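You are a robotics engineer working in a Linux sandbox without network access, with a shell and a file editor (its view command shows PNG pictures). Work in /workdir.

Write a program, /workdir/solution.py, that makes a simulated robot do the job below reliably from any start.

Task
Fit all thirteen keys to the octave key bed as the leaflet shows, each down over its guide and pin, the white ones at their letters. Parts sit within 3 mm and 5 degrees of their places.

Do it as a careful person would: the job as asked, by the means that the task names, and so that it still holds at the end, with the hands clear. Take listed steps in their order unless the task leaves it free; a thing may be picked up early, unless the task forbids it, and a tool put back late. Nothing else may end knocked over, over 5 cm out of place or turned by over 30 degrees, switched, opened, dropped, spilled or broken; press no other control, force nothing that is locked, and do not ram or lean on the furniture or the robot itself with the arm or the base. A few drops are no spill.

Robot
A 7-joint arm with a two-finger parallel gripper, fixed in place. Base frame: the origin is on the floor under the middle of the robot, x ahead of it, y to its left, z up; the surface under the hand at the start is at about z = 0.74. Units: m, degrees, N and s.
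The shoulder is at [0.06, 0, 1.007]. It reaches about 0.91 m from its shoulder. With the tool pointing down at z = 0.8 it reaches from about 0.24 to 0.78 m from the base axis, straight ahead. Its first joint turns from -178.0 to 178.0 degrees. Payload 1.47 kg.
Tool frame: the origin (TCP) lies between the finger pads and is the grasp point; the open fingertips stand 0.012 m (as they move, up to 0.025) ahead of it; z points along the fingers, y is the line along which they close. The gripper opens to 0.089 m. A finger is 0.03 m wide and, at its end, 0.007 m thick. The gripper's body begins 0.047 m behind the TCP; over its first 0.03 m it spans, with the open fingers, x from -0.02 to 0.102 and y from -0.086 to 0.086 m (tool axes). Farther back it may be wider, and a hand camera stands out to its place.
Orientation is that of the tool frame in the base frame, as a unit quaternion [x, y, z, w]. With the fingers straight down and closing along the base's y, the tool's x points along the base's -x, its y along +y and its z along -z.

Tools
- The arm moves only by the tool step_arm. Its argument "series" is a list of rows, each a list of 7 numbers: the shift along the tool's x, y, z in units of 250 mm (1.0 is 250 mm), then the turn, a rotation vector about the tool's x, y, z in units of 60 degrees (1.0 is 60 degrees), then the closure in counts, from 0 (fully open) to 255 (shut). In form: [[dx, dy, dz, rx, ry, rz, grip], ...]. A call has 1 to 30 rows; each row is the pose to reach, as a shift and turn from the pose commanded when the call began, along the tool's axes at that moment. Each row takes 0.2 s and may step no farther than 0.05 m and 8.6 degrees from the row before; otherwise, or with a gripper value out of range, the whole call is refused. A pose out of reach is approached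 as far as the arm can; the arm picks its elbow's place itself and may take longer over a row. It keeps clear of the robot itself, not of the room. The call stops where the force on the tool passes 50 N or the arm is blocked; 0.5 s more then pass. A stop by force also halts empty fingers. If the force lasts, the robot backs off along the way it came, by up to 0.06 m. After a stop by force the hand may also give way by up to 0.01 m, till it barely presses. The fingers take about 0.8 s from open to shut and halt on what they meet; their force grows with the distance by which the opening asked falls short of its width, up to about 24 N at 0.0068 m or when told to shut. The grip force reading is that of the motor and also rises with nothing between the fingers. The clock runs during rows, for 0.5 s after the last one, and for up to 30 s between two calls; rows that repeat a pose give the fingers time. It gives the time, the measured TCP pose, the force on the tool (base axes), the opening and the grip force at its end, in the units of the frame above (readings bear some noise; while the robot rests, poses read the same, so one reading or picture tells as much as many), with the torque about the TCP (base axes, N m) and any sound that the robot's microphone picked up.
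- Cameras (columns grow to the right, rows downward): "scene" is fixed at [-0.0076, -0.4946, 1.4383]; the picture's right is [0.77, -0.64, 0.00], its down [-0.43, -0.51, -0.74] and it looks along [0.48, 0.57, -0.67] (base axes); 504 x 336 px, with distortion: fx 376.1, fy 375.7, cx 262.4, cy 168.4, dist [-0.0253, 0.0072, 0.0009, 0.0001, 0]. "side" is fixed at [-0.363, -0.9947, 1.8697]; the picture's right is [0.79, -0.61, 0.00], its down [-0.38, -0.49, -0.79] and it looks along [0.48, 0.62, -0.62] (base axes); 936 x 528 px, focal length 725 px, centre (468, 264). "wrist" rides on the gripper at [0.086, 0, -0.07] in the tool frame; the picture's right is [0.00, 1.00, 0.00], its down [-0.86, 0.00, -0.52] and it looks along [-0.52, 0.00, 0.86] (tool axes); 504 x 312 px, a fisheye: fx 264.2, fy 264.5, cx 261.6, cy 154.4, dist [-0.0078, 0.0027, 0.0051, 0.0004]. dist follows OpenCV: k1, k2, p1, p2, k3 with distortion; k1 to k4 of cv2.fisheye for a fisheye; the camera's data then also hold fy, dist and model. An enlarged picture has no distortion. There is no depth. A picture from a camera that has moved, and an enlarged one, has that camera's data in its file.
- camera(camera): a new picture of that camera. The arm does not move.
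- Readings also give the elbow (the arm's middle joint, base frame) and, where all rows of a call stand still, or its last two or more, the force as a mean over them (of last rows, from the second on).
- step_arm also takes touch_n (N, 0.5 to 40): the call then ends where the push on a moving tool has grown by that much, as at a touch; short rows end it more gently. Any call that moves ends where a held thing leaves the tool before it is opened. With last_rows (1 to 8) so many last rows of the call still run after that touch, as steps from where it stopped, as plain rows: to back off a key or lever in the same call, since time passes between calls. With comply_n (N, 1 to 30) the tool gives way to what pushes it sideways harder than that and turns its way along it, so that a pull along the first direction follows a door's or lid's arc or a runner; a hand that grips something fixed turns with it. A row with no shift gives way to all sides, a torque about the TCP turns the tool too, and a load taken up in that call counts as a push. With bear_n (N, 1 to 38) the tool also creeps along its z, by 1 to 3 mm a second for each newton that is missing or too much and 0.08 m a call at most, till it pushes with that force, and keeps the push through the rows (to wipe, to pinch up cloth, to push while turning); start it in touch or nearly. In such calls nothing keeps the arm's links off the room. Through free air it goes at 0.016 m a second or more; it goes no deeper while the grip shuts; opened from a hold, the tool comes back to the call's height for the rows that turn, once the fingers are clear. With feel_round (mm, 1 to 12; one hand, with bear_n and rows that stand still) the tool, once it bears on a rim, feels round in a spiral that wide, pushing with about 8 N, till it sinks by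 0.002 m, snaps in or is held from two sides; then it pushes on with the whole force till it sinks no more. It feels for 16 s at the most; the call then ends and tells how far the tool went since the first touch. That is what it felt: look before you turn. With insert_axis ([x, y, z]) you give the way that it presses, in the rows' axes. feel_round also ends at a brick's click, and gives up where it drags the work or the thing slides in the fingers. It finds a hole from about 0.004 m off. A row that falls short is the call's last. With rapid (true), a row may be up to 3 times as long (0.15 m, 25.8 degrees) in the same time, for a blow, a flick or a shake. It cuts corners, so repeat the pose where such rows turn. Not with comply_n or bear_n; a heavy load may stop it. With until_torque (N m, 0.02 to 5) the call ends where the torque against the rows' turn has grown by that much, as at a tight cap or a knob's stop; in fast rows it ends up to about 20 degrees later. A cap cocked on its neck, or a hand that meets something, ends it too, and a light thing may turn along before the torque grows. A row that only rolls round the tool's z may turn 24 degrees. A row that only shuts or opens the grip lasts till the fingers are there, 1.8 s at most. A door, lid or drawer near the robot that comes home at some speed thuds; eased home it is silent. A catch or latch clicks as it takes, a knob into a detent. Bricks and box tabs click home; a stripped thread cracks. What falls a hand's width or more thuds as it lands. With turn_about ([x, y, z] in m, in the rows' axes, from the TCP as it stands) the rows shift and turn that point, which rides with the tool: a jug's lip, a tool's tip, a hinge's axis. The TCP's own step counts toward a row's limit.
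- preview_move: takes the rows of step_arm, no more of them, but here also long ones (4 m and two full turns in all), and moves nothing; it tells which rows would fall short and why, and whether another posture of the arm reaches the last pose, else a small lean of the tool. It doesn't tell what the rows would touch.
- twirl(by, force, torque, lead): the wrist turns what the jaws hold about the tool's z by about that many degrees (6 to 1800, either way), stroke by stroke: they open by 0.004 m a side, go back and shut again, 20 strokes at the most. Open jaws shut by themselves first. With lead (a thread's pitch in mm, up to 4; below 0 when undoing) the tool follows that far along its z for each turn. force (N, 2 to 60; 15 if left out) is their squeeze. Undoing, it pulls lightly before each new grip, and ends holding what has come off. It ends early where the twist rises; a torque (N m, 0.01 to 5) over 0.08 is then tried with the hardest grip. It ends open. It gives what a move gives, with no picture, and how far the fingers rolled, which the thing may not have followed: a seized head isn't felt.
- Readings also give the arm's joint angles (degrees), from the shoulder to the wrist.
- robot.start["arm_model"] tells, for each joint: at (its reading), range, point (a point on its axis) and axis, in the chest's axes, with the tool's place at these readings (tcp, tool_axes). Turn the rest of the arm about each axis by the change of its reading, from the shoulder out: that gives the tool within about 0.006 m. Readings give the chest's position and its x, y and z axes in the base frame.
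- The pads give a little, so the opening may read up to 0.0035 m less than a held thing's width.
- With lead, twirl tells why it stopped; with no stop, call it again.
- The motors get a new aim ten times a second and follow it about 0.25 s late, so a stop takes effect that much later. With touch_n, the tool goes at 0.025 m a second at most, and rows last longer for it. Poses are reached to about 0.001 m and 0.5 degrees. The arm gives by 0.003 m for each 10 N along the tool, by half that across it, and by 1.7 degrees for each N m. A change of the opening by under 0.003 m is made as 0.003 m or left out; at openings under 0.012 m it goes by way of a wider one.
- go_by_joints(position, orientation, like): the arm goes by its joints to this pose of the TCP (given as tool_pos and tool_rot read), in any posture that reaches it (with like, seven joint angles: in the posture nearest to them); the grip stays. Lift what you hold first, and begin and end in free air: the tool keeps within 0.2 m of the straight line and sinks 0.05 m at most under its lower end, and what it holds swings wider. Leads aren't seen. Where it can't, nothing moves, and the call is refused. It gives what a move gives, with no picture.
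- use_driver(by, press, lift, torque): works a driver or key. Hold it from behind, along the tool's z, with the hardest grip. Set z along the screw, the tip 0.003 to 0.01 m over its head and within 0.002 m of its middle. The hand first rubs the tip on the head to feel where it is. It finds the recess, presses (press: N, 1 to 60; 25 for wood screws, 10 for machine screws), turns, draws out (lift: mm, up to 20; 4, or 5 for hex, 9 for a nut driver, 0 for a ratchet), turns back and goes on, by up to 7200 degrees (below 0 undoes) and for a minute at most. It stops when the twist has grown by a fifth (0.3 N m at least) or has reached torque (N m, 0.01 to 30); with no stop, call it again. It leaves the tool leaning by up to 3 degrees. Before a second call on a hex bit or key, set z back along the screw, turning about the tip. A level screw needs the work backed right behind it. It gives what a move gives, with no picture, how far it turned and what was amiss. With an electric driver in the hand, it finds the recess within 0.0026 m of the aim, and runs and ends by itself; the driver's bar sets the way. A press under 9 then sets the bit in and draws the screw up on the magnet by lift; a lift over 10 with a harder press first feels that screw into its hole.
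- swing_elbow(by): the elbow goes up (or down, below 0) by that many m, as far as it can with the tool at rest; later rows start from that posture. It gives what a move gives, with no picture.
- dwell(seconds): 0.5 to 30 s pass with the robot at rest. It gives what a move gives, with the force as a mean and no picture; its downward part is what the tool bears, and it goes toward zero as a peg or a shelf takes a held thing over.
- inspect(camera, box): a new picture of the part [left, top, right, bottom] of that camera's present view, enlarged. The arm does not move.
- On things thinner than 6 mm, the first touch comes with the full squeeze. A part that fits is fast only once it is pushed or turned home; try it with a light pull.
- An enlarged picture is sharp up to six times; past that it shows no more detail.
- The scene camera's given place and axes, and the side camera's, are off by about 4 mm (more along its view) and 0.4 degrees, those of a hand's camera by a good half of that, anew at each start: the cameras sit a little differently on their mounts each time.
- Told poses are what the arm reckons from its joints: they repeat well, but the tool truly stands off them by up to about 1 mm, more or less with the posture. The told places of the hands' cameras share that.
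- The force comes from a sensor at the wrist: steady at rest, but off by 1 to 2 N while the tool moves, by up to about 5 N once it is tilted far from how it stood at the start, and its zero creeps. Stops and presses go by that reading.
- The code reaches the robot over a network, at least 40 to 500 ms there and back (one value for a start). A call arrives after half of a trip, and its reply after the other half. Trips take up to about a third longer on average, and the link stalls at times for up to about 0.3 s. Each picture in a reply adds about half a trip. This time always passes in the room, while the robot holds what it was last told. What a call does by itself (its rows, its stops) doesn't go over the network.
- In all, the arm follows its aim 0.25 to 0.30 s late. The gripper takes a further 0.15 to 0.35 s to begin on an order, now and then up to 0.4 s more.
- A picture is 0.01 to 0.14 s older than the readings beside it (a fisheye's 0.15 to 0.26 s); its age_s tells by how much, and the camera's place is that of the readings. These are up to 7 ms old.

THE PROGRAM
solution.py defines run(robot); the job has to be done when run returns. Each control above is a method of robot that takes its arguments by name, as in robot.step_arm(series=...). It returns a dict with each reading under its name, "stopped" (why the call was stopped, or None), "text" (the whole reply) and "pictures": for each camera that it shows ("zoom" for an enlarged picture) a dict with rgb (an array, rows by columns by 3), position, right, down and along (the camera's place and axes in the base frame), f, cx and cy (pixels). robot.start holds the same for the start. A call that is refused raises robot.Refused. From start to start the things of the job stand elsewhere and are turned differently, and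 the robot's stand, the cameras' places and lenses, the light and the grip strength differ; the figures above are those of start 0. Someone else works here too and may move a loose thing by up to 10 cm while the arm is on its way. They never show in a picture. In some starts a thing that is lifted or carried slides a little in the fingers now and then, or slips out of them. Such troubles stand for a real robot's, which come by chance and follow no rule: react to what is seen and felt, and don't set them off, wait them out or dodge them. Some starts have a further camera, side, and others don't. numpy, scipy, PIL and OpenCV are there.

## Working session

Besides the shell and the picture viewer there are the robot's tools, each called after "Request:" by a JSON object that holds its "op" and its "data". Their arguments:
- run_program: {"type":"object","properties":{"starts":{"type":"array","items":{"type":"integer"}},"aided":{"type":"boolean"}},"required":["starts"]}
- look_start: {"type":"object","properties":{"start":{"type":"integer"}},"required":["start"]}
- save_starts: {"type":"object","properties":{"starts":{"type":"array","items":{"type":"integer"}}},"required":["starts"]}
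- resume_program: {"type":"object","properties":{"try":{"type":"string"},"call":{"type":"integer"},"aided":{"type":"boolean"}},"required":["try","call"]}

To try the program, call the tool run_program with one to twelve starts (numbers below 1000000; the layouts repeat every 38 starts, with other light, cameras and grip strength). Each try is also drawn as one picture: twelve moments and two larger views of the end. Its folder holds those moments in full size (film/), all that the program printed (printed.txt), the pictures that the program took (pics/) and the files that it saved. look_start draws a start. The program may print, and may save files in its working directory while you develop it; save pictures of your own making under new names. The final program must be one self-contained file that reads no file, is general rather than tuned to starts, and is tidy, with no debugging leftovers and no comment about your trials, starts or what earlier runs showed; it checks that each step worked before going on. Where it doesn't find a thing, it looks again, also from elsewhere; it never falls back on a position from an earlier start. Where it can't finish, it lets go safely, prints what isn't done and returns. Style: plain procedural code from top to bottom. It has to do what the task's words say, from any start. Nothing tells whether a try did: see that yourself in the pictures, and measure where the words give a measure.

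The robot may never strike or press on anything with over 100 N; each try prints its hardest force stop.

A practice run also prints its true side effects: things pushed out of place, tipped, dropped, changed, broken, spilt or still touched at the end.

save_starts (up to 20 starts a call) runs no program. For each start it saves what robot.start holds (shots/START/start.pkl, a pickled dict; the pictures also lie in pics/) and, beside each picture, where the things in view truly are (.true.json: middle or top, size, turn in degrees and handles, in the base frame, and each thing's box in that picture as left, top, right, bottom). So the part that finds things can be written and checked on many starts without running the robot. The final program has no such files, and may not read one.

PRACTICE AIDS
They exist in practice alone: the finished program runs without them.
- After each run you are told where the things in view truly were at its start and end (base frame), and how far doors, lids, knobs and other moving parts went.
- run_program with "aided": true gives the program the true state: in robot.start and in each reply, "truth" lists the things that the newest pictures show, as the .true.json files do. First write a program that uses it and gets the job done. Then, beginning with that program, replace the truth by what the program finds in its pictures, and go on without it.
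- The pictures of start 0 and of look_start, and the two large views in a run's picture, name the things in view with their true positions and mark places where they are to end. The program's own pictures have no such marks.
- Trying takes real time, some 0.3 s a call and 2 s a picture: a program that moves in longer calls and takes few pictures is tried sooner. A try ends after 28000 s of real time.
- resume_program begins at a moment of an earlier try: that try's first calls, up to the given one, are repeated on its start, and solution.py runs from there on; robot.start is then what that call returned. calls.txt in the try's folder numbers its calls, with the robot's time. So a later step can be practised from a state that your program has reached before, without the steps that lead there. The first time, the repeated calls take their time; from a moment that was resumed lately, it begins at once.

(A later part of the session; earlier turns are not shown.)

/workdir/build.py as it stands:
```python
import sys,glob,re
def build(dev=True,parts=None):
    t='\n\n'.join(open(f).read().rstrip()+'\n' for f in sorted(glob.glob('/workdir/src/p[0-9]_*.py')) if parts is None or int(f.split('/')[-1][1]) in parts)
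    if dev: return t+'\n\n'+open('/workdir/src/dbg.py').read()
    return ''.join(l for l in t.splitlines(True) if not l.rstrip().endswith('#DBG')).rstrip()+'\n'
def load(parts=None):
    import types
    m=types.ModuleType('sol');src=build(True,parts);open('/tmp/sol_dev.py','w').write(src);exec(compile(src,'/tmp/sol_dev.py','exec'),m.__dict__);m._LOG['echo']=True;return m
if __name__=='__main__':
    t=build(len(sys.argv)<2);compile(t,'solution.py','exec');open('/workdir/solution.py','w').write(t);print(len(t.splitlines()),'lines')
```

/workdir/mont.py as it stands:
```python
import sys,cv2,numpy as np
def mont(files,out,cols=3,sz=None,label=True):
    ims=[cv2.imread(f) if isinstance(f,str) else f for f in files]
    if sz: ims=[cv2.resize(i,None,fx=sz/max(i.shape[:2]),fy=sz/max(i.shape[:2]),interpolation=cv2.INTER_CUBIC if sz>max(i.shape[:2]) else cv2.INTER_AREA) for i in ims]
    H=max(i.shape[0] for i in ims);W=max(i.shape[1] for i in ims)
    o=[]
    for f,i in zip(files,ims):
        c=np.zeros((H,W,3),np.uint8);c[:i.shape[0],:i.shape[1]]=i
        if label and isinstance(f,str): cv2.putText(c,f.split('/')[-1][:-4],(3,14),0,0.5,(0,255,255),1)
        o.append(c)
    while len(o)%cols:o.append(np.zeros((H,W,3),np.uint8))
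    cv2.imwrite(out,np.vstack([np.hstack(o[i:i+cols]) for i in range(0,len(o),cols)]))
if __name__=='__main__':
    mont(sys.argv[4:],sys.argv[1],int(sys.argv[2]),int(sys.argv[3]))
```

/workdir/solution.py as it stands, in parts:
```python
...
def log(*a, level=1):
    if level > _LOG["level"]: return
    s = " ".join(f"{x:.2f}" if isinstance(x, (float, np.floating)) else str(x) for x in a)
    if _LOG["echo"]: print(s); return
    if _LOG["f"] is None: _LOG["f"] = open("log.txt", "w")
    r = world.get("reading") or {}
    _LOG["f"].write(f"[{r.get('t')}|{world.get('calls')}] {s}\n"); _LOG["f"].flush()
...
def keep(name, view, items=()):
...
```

```bash
cd /workdir; for d in runs/031_*; do echo "## $d"; cat $d/printed.txt; grep -h "NOTE\|TROUBLE\|lay down" $d/log.txt | cut -c1-200; done
```

```text
## runs/031_start12
[161.2|96] NOTE STRESS bed [57.74 12.25  0.    0.    0.   -1.92] [351.86 455.61 739.4   -0.02  -0.07 132.47]
[168.9|100] TROUBLE the bed is not where it was
[186.2|104] NOTE refound [351.68 455.86 740.    -0.05  -0.03 132.5 ]
[186.2|104] lay down at [191.68 615.86 739.4    0.     0.   -57.07]
[253.3|146] lay down at [191.68 615.86 739.4    0.     0.   -57.07]
[330.8|191] lay down at [191.68 615.86 739.4    0.     0.   -57.07]
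[494.1|294] NOTE STRESS bed [ 17.3    2.76   0.     0.     0.   -11.34] [351.68 455.86 740.    -0.05  -0.03 132.5 ]
[501.7|298] TROUBLE the bed is not where it was
[516.8|302] NOTE refound [351.82 455.74 739.51  -0.02   0.02 132.44]
[516.8|302] lay down at [471.82 335.74 739.4    0.     0.   -50.81]
[677.1|404] NOTE STRESS bed [-33.44  57.28   0.     0.     0.     4.79] [351.82 455.74 739.51  -0.02   0.02 132.44]
[685.0|408] TROUBLE the bed is not where it was
[701.5|413] NOTE refound [351.97 455.42 739.23  -0.1   -0.01 132.44]
[701.5|413] lay down at [471.97 335.42 739.4    0.     0.   -50.85]
[764.6|455] lay down at [231.97 575.42 739.4    0.     0.   -61.64]
[830.8|496] lay down at [251.97 595.42 739.4    0.     0.   -62.87]
## runs/031_start2
[172.0|100] NOTE STRESS bed [50.9  26.13  0.    0.    0.    0.  ] [429.48 407.92 738.94   0.14   0.09 138.63]
[179.7|104] TROUBLE the bed is not where it was
[200.1|110] NOTE refound [429.34 407.77 738.68   0.09   0.08 138.63]
[200.1|110] lay down at [ 269.34  347.77  738.94   -0.     -0.   -121.05]
[356.3|209] NOTE STRESS bed [-12.56 -31.57   0.     0.     0.    10.  ] [429.34 407.77 738.68   0.09   0.08 138.63]
[365.4|213] TROUBLE the bed is not where it was
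[381.6|218] NOTE refound [429.52 407.87 739.18   0.12   0.   138.6 ]
[381.6|218] lay down at [369.52 227.87 738.94   0.     0.    36.36]
[623.7|372] NOTE STRESS bed [-39.56   9.98   0.     0.     0.     0.  ] [429.52 407.87 739.18   0.12   0.   138.6 ]
[631.5|376] TROUBLE the bed is not where it was
[649.9|382] NOTE refound [429.54 408.01 738.94   0.     0.04 138.63]
[649.9|382] lay down at [309.54 288.01 738.94   0.     0.    49.09]
[709.0|421] TROUBLE the key slipped out of the fingers
[724.7|430] NOTE look round B 4 0.93 [123.99 505.7  739.23   0.89  -0.3  140.5 ]
## runs/031_start21
[108.1|56] NOTE STRESS bed [38.32 48.51  0.    0.    0.    2.87] [404.18  95.73 738.56  -0.05  -0.14 178.35]
[113.0|59] TROUBLE the bed is not where it was
[131.1|65] NOTE refound [403.82  95.8  738.6    0.02  -0.1  178.35]
[131.1|65] lay down at [ 363.82 -164.2   738.56   -0.     -0.   -118.39]
[250.1|136] TROUBLE the key sits badly in the fingers
[250.1|136] lay down at [363.82 295.8  738.56  -0.    -0.   -90.77]
[266.5|144] TROUBLE the key is not where it was
[368.2|204] NOTE upside down 0.91
[380.7|211] lay down at [ 383.82 -144.2   788.96   88.56  -18.83  -18.83]
[425.9|228] lay down at [ 363.82 -164.2   738.56   -0.     -0.   -118.39]
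[456.3|244] TROUBLE the key sits badly in the fingers
[456.3|244] lay down at [363.82 275.8  738.56   0.     0.    87.23]
[489.1|259] TROUBLE the key slipped out of the fingers
[514.8|273] NOTE look round sharp 4 0.95 [385.83 274.09 738.17   0.56  -0.1   86.49]
[632.1|338] NOTE STRESS bed [-29.99 -59.77   0.     0.     0.     0.  ] [403.82  95.8  738.6    0.02  -0.1  178.35]
[637.0|341] TROUBLE the bed is not where it was
[652.3|345] NOTE refound [394.89  96.36 738.55   0.04  -0.26 178.39]
[652.3|345] lay down at [374.89 296.36 738.56   0.     0.   -46.74]
[681.0|361] TROUBLE the bed is not where it was
[695.6|365] NOTE refound [403.85  96.35 738.44  -0.07  -0.09 178.34]
[695.6|365] lay down at [383.85 296.35 738.56   0.     0.   -47.54]
[865.2|469] TROUBLE the fingers did not close on the key
[966.6|533] lay down at [383.85 276.35 738.56  -0.    -0.   -94.52]
[993.1|548] NOTE STRESS bed [-63.33  65.1    0.     0.     0.   -11.13] [403.85  96.35 738.44  -0.07  -0.09 178.34]
[998.7|551] TROUBLE the bed is not where it was
[1015.2|555] NOTE refound [404.07  96.04 738.49  -0.03  -0.13 178.35]
[1015.2|555] lay down at [ 384.07  -63.96  738.56   -0.     -0.   -101.16]
## runs/031_start6
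[209.7|134] NOTE STRESS bed [-25.49 -14.41   0.     0.     0.     6.66] [456.51  23.17 740.53  -0.05  -0.14  -9.46]
[213.8|137] TROUBLE the bed is not where it was
[227.5|141] NOTE refound [456.49  22.71 740.73  -0.07  -0.14  -9.48]
[227.5|141] lay down at [616.49 -17.29 740.53   0.     0.    -1.78]
[439.7|288] NOTE STRESS bed [-49.05 -45.79   0.     0.     0.    -4.56] [456.49  22.71 740.73  -0.07  -0.14  -9.48]
[444.6|291] TROUBLE the bed is not where it was
[457.2|295] NOTE refound [456.14  22.53 740.64  -0.06  -0.11  -9.48]
[457.2|295] lay down at [ 416.14 -137.47  740.53   -0.     -0.   -111.11]
[602.0|390] NOTE STRESS bed [26.64 -4.04  0.    0.    0.   -7.44] [456.14  22.53 740.64  -0.06  -0.11  -9.48]
[607.1|393] TROUBLE the bed is not where it was
[621.9|397] NOTE refound [456.47  23.15 740.73  -0.06  -0.11  -9.49]
[621.9|397] lay down at [ 496.47  183.15  740.53   -0.     -0.   -112.24]
```

```bash
cd /workdir; awk -F'[][|]' '$2>236 && $2<372' runs/031_start21/log.txt | grep -v "follow\|  miss\|posture" | cut -c1-230 | head -80; awk -F'[][|]' '$2>440 && $2<515' runs/031_start21/log.txt | grep -v "follow\|  miss\|posture" | cut -c1-230 | head -50
```

```text
[242.8|132] gripped 11.60 11.50 28.50 [-0.71  0.04  0.06 -0.06  0.1   0.17]
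[244.6|133] travel [ 362.49   16.57  864.75    0.01    0.01 -108.22] 2 14
[250.1|136] in hand sharp 0.39 [-0.04  0.67 -0.   -0.   -0.03 -0.51] free 0.40 [-0.1  -1.2   1.72 -3.09 -0.04 -0.33]
[250.1|136] SLID 0.52 [ 0.29  9.17 -5.16 -3.56 -0.06 -0.81]
[250.1|136] hole 0.30
[250.1|136] bed from here 0.89 241 [-0.27 -0.14  0.    0.04 -0.   -0.01] aim [ 0.32  0.59  0.18  0.04 -0.2  -0.06]
[250.1|136] kept dbg/029_seat
[250.1|136] TROUBLE the key sits badly in the fingers
[250.1|136] lay down at [363.82 295.8  738.56  -0.    -0.   -90.77]
[250.1|136] travel [411.21  46.05 864.69  -0.04  -0.04 -46.82] 2 13
[255.0|138] in hand sharp 0.22 [-0.28 -0.42  0.    0.   -0.03 -0.14] free 0.26 [-0.03 -0.26  0.26 -0.39 -0.01 -0.27]
[255.0|138] SLID 0.36 [ 0.29 -1.56 10.25 10.4   0.02  0.08]
[255.0|138] kept dbg/030_laying
[261.4|140] laid [ 0.94  0.59 -7.72]
[264.7|142] ===== F sharp
[264.7|142] grip sharp 0.00 [ -0.   -18.    38.17 127.28 127.28   0.  ] 21.50
[264.7|142] travel [412.58  45.97 861.73  -0.     0.   -46.74] 2 1
[266.5|144] confirm sharp [array([0.28, 0.02]), array([0.28, 0.57])] [  1.51 -15.33   0.1    0.02   0.   178.  ]
[266.5|144] kept dbg/031_confirm
[266.5|144] TROUBLE the key is not where it was
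[268.5|145] travel [ 370.9    53.68 1031.95  -25.5   -17.63  -55.34] 2 5
[270.7|147] gone? G 0.96 179
[270.7|147] gone? high C 0.98 165
[270.7|147] gone? sharp 0.38 104
[270.7|147] gone? sharp 0.94 101
[270.7|147] gone? D 0.23 177
[270.7|147] gone? B 0.94 166
[270.7|147] bar True 347.26 220.13 0 [('D', 0.92)]
[270.7|147] bar True 519.26 410.13 140 [('low C', 0.76), ('high C', 0.95)]
[270.7|147] bar True 333.26 408.13 80 [('B', 0.94)]
[270.7|147] bar True 517.26 254.13 176 [('G', 0.82)]
[270.7|147] bar True 533.26 418.13 140 [('low C', 0.74), ('high C', 0.95)]
[270.7|147] bar True 441.26 238.13 24 []
[270.7|147] bar True 357.26 516.13 0 []
[270.7|147] bar True 429.26 516.13 4 []
[270.7|147] bar True 255.26 232.13 0 []
[270.7|147] bar True 319.26 342.13 68 []
[270.7|147] bar False 525.26 310.13 172 [('sharp', 0.63), ('sharp', 0.9)]
[270.7|147] bar False 293.26 298.13 176 [('sharp', 0.72), ('sharp', 0.57)]
[270.7|147] bar False 169.26 188.13 48 [('sharp', 0.0), ('sharp', 0.0)]
[270.7|147] bar False 191.26 186.13 108 [('sharp', 0.0), ('sharp', 0.0)]
[270.7|147] bar False 437.26 486.13 0 [('sharp', 0.0), ('sharp', 0.39)]
[270.7|147] bar False 385.26 486.13 0 [('sharp', 0.37), ('sharp', 0.39)]
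[270.7|147] bar False 565.26 486.13 0 [('sharp', 0.0), ('sharp', 0.0)]
[270.7|147] bar False 479.26 486.13 0 [('sharp', 0.29), ('sharp', 0.33)]
[270.7|147] bar False 329.26 486.13 176 [('sharp', 0.38), ('sharp', 0.35)]
[270.7|147] kept dbg/032_keys
[270.7|147] keys [('D', 0.92, 340, 220, -94), ('high C', 0.95, 526, 412, 51), ('B', 0.94, 339, 407, 170), ('G', 0.82, 517, 249, -92), ('high C', 0.95, 526, 412, 51), ('sharp', 0.9, 527, 309, -99), ('sharp', 0.72, 292, 298, 90)]
[270.7|147] ===== F sharp
[270.7|147] grip sharp 0.00 [ -0.   -18.    38.17 127.28 127.28   0.  ] 21.50
[274.1|148] travel [546.52  34.76 861.6   -0.02   0.03 -43.62] 2 8
[276.8|150] confirm sharp [array([0.78, 1.  ]), array([0.72, 0.33])] [ 0.69 -0.09 -0.51  0.05 -0.01 -0.17]
[276.8|150] kept dbg/033_confirm
[276.8|150] travel [545.98  34.72 818.07  -0.07   0.   -43.76] 2 2
[284.2|154] gripped 11.60 11.50 27.60 [ 0.09 -0.36 -0.23  0.16 -0.05 -0.09]
[286.0|155] travel [ 362.34   16.5   864.92    0.09   -0.02 -108.15] 2 12
[291.2|158] in hand sharp 0.78 [-0.05 -0.26  0.01  0.01  0.05  0.27] free 0.80 [-0.01  0.36 -0.25  0.91  0.03  0.  ]
[291.2|158] hole 0.97
[291.2|158] bed from here 0.88 242 [-0.44 -0.28  0.11  0.03  0.    0.  ] aim [-0.64  0.02  0.04  0.18  0.08  0.22]
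[291.2|158] kept dbg/034_seat
[293.5|160] in hand sharp 0.83 [0.01 0.1  0.01 0.01 0.06 0.02] free 0.83 [-0.03  0.32 -0.08  0.9   0.05 -0.02]
[293.5|160] hole 0.93
[293.5|160] bed from here 0.85 165 [-0.45 -0.27  0.26  0.06  0.    0.02] aim [ 0.59  0.08 -0.41  0.21  0.09 -0.03]
[293.5|160] kept dbg/035_seat
[296.1|161]    key 50.00 [0. 0.] 0.00 is [ 0.15  0.32 50.12  0.11  0.32 50.28] W [ 0.12 -0.1  -0.04 -0.    0.02 -0.01] 
[297.9|162]    key 47.10 [0. 0.] 0.00 is [ 0.37 -0.67 46.72  0.33 -0.67 46.88] W [-0.27  0.31 -0.26 -0.03 -0.06  0.  ] 
[299.5|163]    key 44.90 [-0.05  0.06] 0.00 is [ 0.37 -0.47 44.62  0.33 -0.47 44.78] W [-0.48 -0.02  0.19  0.01 -0.07 -0.  ] 
[301.1|164]    key 42.70 [-0.15  0.06] 0.00 is [ 0.37 -0.47 42.72  0.33 -0.47 42.88] W [-0.23 -0.09 -0.09  0.03 -0.02 -0.  ] 
[302.7|165]    key 40.50 [-0.2   0.04] 0.00 is [ 0.26 -0.37 40.72  0.22 -0.37 40.88] W [ 0.07  0.01 -0.33 -0.    0.01  0.  ] 
[304.3|166]    key 38.30 [-0.18  0.04] 0.00 is [ 0.36 -0.37 38.52  0.32 -0.37 38.68] W [ 0.21  0.33  0.04 -0.02  0.04  0.  ] 
[305.8|167]    key 36.10 [-0.14  0.11] 0.00 is [ 0.39 -0.16 35.52  0.59 -0.16 35.68] W [-0.71  0.28  0.09 -0.05 -0.04  0.02] 
[307.4|168]    key 33.90 [-0.28  0.16] 0.00 is [ 0.56 -0.17 33.22  0.52 -0.17 33.38] W [-0.39  0.2  -0.2  -0.02 -0.03  0.  ] 
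[309.0|169]    key 31.70 [-0.36  0.2 ] 0.00 is [ 0.15 -0.16 31.12  0.83 -0.16 31.28] W [-0.31  0.22  0.35 -0.03  0.01 -0.01] 
[311.4|170]    key 20.50 [-0.42  0.25] 0.00 is [-0.14 -0.37 20.92  0.54 -0.37 21.08] W [-0.47  0.34  0.26 -0.06 -0.08  0.  ] 
[311.4|171] in hand sharp 0.76 [-0.05 -0.21  0.01  0.01  0.02 -0.14] free 0.84 [-0.06  0.43 -0.48  0.99  0.03 -0.07]
[311.4|171] hole 0.88
[311.4|171] bed from here 0.88 26 [-0.26 -0.76  0.05  0.07  0.01 -0.02] aim [-0.62  0.19 -0.46 -0.37 -0.06 -0.24]
[311.4|171] kept dbg/036_seat
[311.4|171] before letting go [-0.18 -0.63 20.92  0.38 -0.62 21.  ]
[315.2|174] kept dbg/037_seated
[440.3|234] ===== A sharp
[440.3|234] grip sharp 0.00 [ -0.   -18.    38.17 127.28 127.28   0.  ] 21.50
[440.3|234] travel [328.13 -28.4  861.73  -0.    -0.     0.01] 2 6
[442.7|236] confirm sharp [array([0.77, 1.  ]), array([0.64, 0.22])] [ 0.17  0.98 -0.29 -0.03  0.01 -0.05]
[442.7|236] kept dbg/048_confirm
[442.7|236] travel [329.13 -28.43 818.45   0.01   0.03  -0.02] 2 2
[450.1|240] gripped 11.60 11.50 28.60 [ 0.01 -0.3   0.35  0.29 -0.17  0.16]
[451.9|241] travel [ 311.61   19.59  864.59    0.16   -0.05 -111.24] 2 9
[456.3|244] in hand sharp 0.42 [ 0.28 -1.32  0.01  0.01 -0.05 -1.05] free 0.39 [ 0.01  0.24 -0.01  0.97 -0.03 -0.29]
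[456.3|244] SLID 0.83 [  0.02  -8.83 -18.91 -27.85   0.07   0.3 ]
[456.3|244] hole 0.62
[456.3|244] bed from here 0.91 198 [-0.4  -0.33 -0.06  0.03  0.03 -0.03] aim [-0.14  0.41  0.22  0.06 -0.18 -0.27]
[456.3|244] kept dbg/049_seat
[456.3|244] TROUBLE the key sits badly in the fingers
[456.3|244] lay down at [363.82 275.8  738.56   0.     0.    87.23]
[456.3|244] travel [435.4   38.99 872.56  18.59  20.6  137.94] 6 43
[468.0|247] in hand sharp 0.93 [-0.01 -0.08 -0.03  0.01  0.05  0.14] free 0.86 [ 0.01 -0.05 -0.1  -1.38  0.02 -0.09]
[468.0|247] kept dbg/050_laying
[473.4|249] laid [ 1.42 -0.1  -0.96]
[476.8|251] ===== A sharp
[476.8|251] grip sharp 0.00 [ -0.   -18.    38.17 127.28 127.28   0.  ] 21.50
[478.3|252] travel [424.27  40.37 861.73   0.    -0.   136.86] 2 4
[480.3|254] confirm sharp [array([0.77, 1.  ]), array([0.64, 0.19])] [ 0.54 -0.13 -0.37 -0.01  0.02 -0.19]
[480.3|254] kept dbg/051_confirm
[480.3|254] travel [424.71  40.41 818.37  -0.02   0.01 136.63] 2 2
[487.5|258] gripped 11.60 11.50 27.80 [-0.13 -0.02  0.07 -0.02 -0.11 -0.21]
[489.1|259] TROUBLE the key slipped out of the fingers
[490.7|260] travel [343.61  60.61 950.46 -41.8  -21.32 -42.23] 2 28
[500.5|264] travel [374.68  25.33 962.24  32.53 -17.3   10.48] 2 13
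[509.0|269] travel [461.14  42.13 990.02  -0.    -0.     0.  ] 2 7
[511.9|271] travel [374.67  58.94 962.26 -32.53 -17.3  -10.47] 2 7
[514.8|273] fallen 26 [0.95, 0.95, 0.95, 0.95, 0.95, 0.95, 0.95, 0.94, 0.7, 0.7, 0.69, 0.54] turned [0.95, 0.38, 0.0, 0.46, 0.69, 0.45, 0.0, 0.42]
[514.8|273] kept dbg/052_fallen
[514.8|273] kept dbg/053_fallen
[514.8|273] kept dbg/054_fallen
[514.8|273] kept dbg/055_fallen
[514.8|273] NOTE look round sharp 4 0.95 [385.83 274.09 738.17   0.56  -0.1   86.49]
[514.8|273] ===== A sharp
[514.8|273] grip sharp 0.00 [ -0.   -18.    38.17 127.28 127.28   0.  ] 21.50
```

```bash
cd /workdir; python3 mont.py /tmp/m.png 3 520 runs/031_start21/dbg/028_*.jpg runs/031_start21/dbg/029_seat.jpg runs/031_start21/dbg/030_laying.jpg runs/031_start21/dbg/031_confirm.jpg runs/031_start21/dbg/032_keys.jpg runs/031_start21/dbg/049_seat.jpg
```

```text
(no output)
```

View /tmp/m.png

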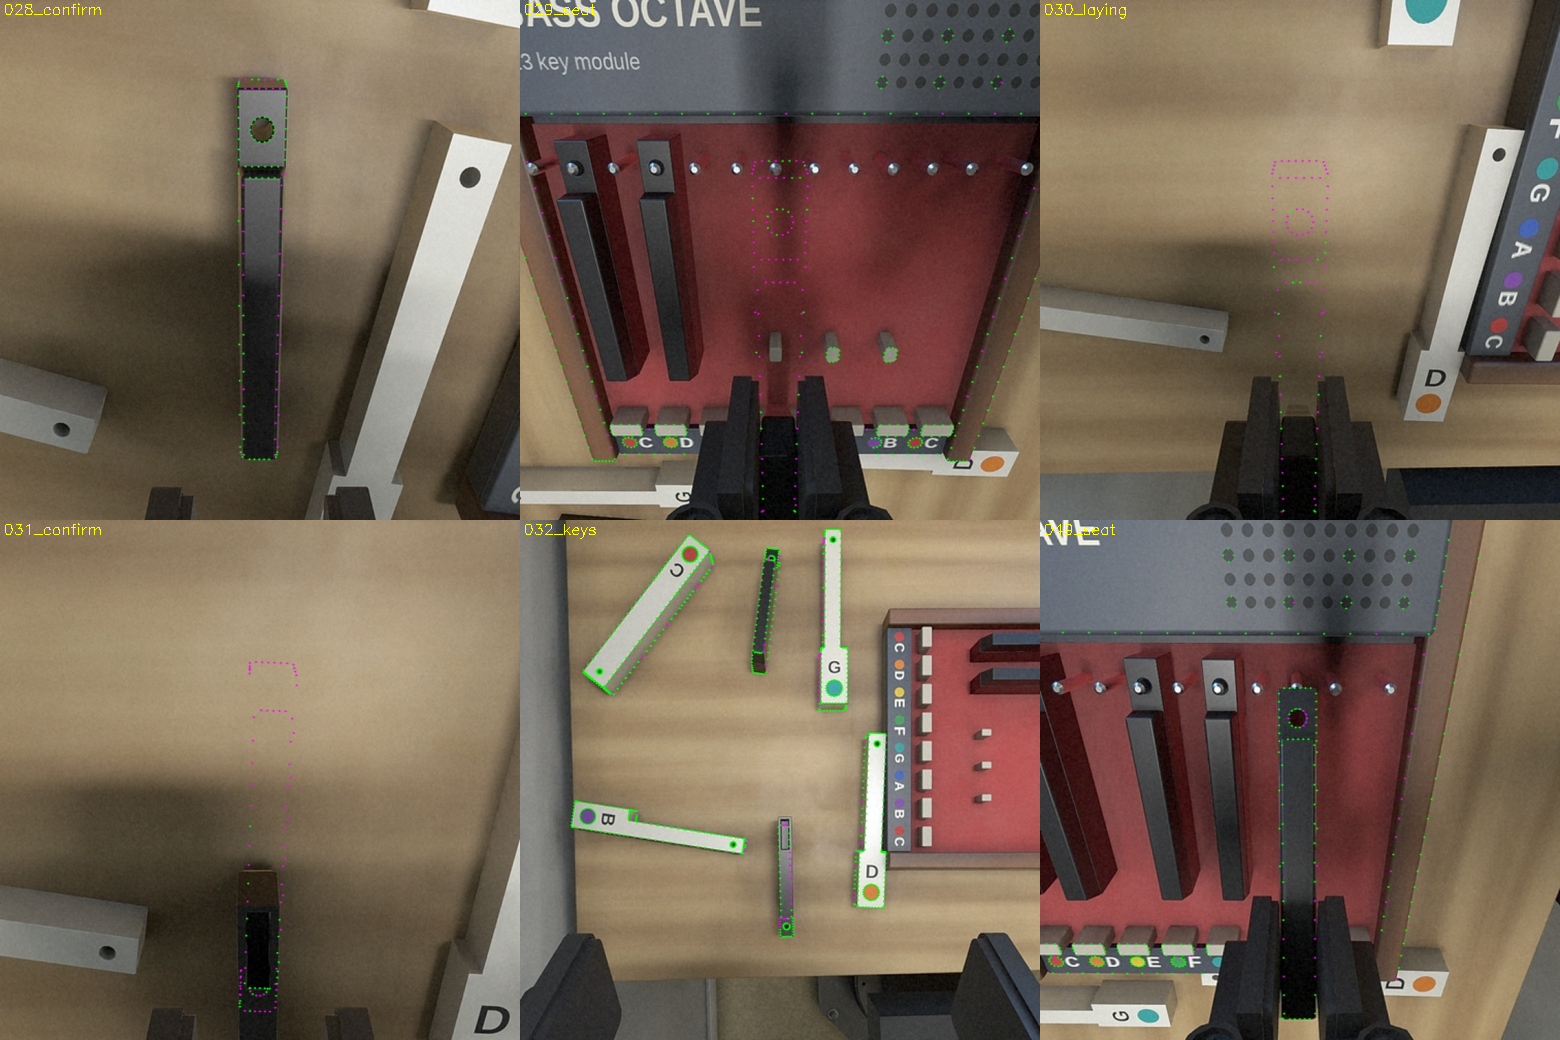

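```bash
cd /workdir; python3 build.py final; grep -c "log(\"\|keep(\|DBG\|STRESS" solution.py; cp solution.py tmp/final_032.py
```

```text
2070 lines
0
```

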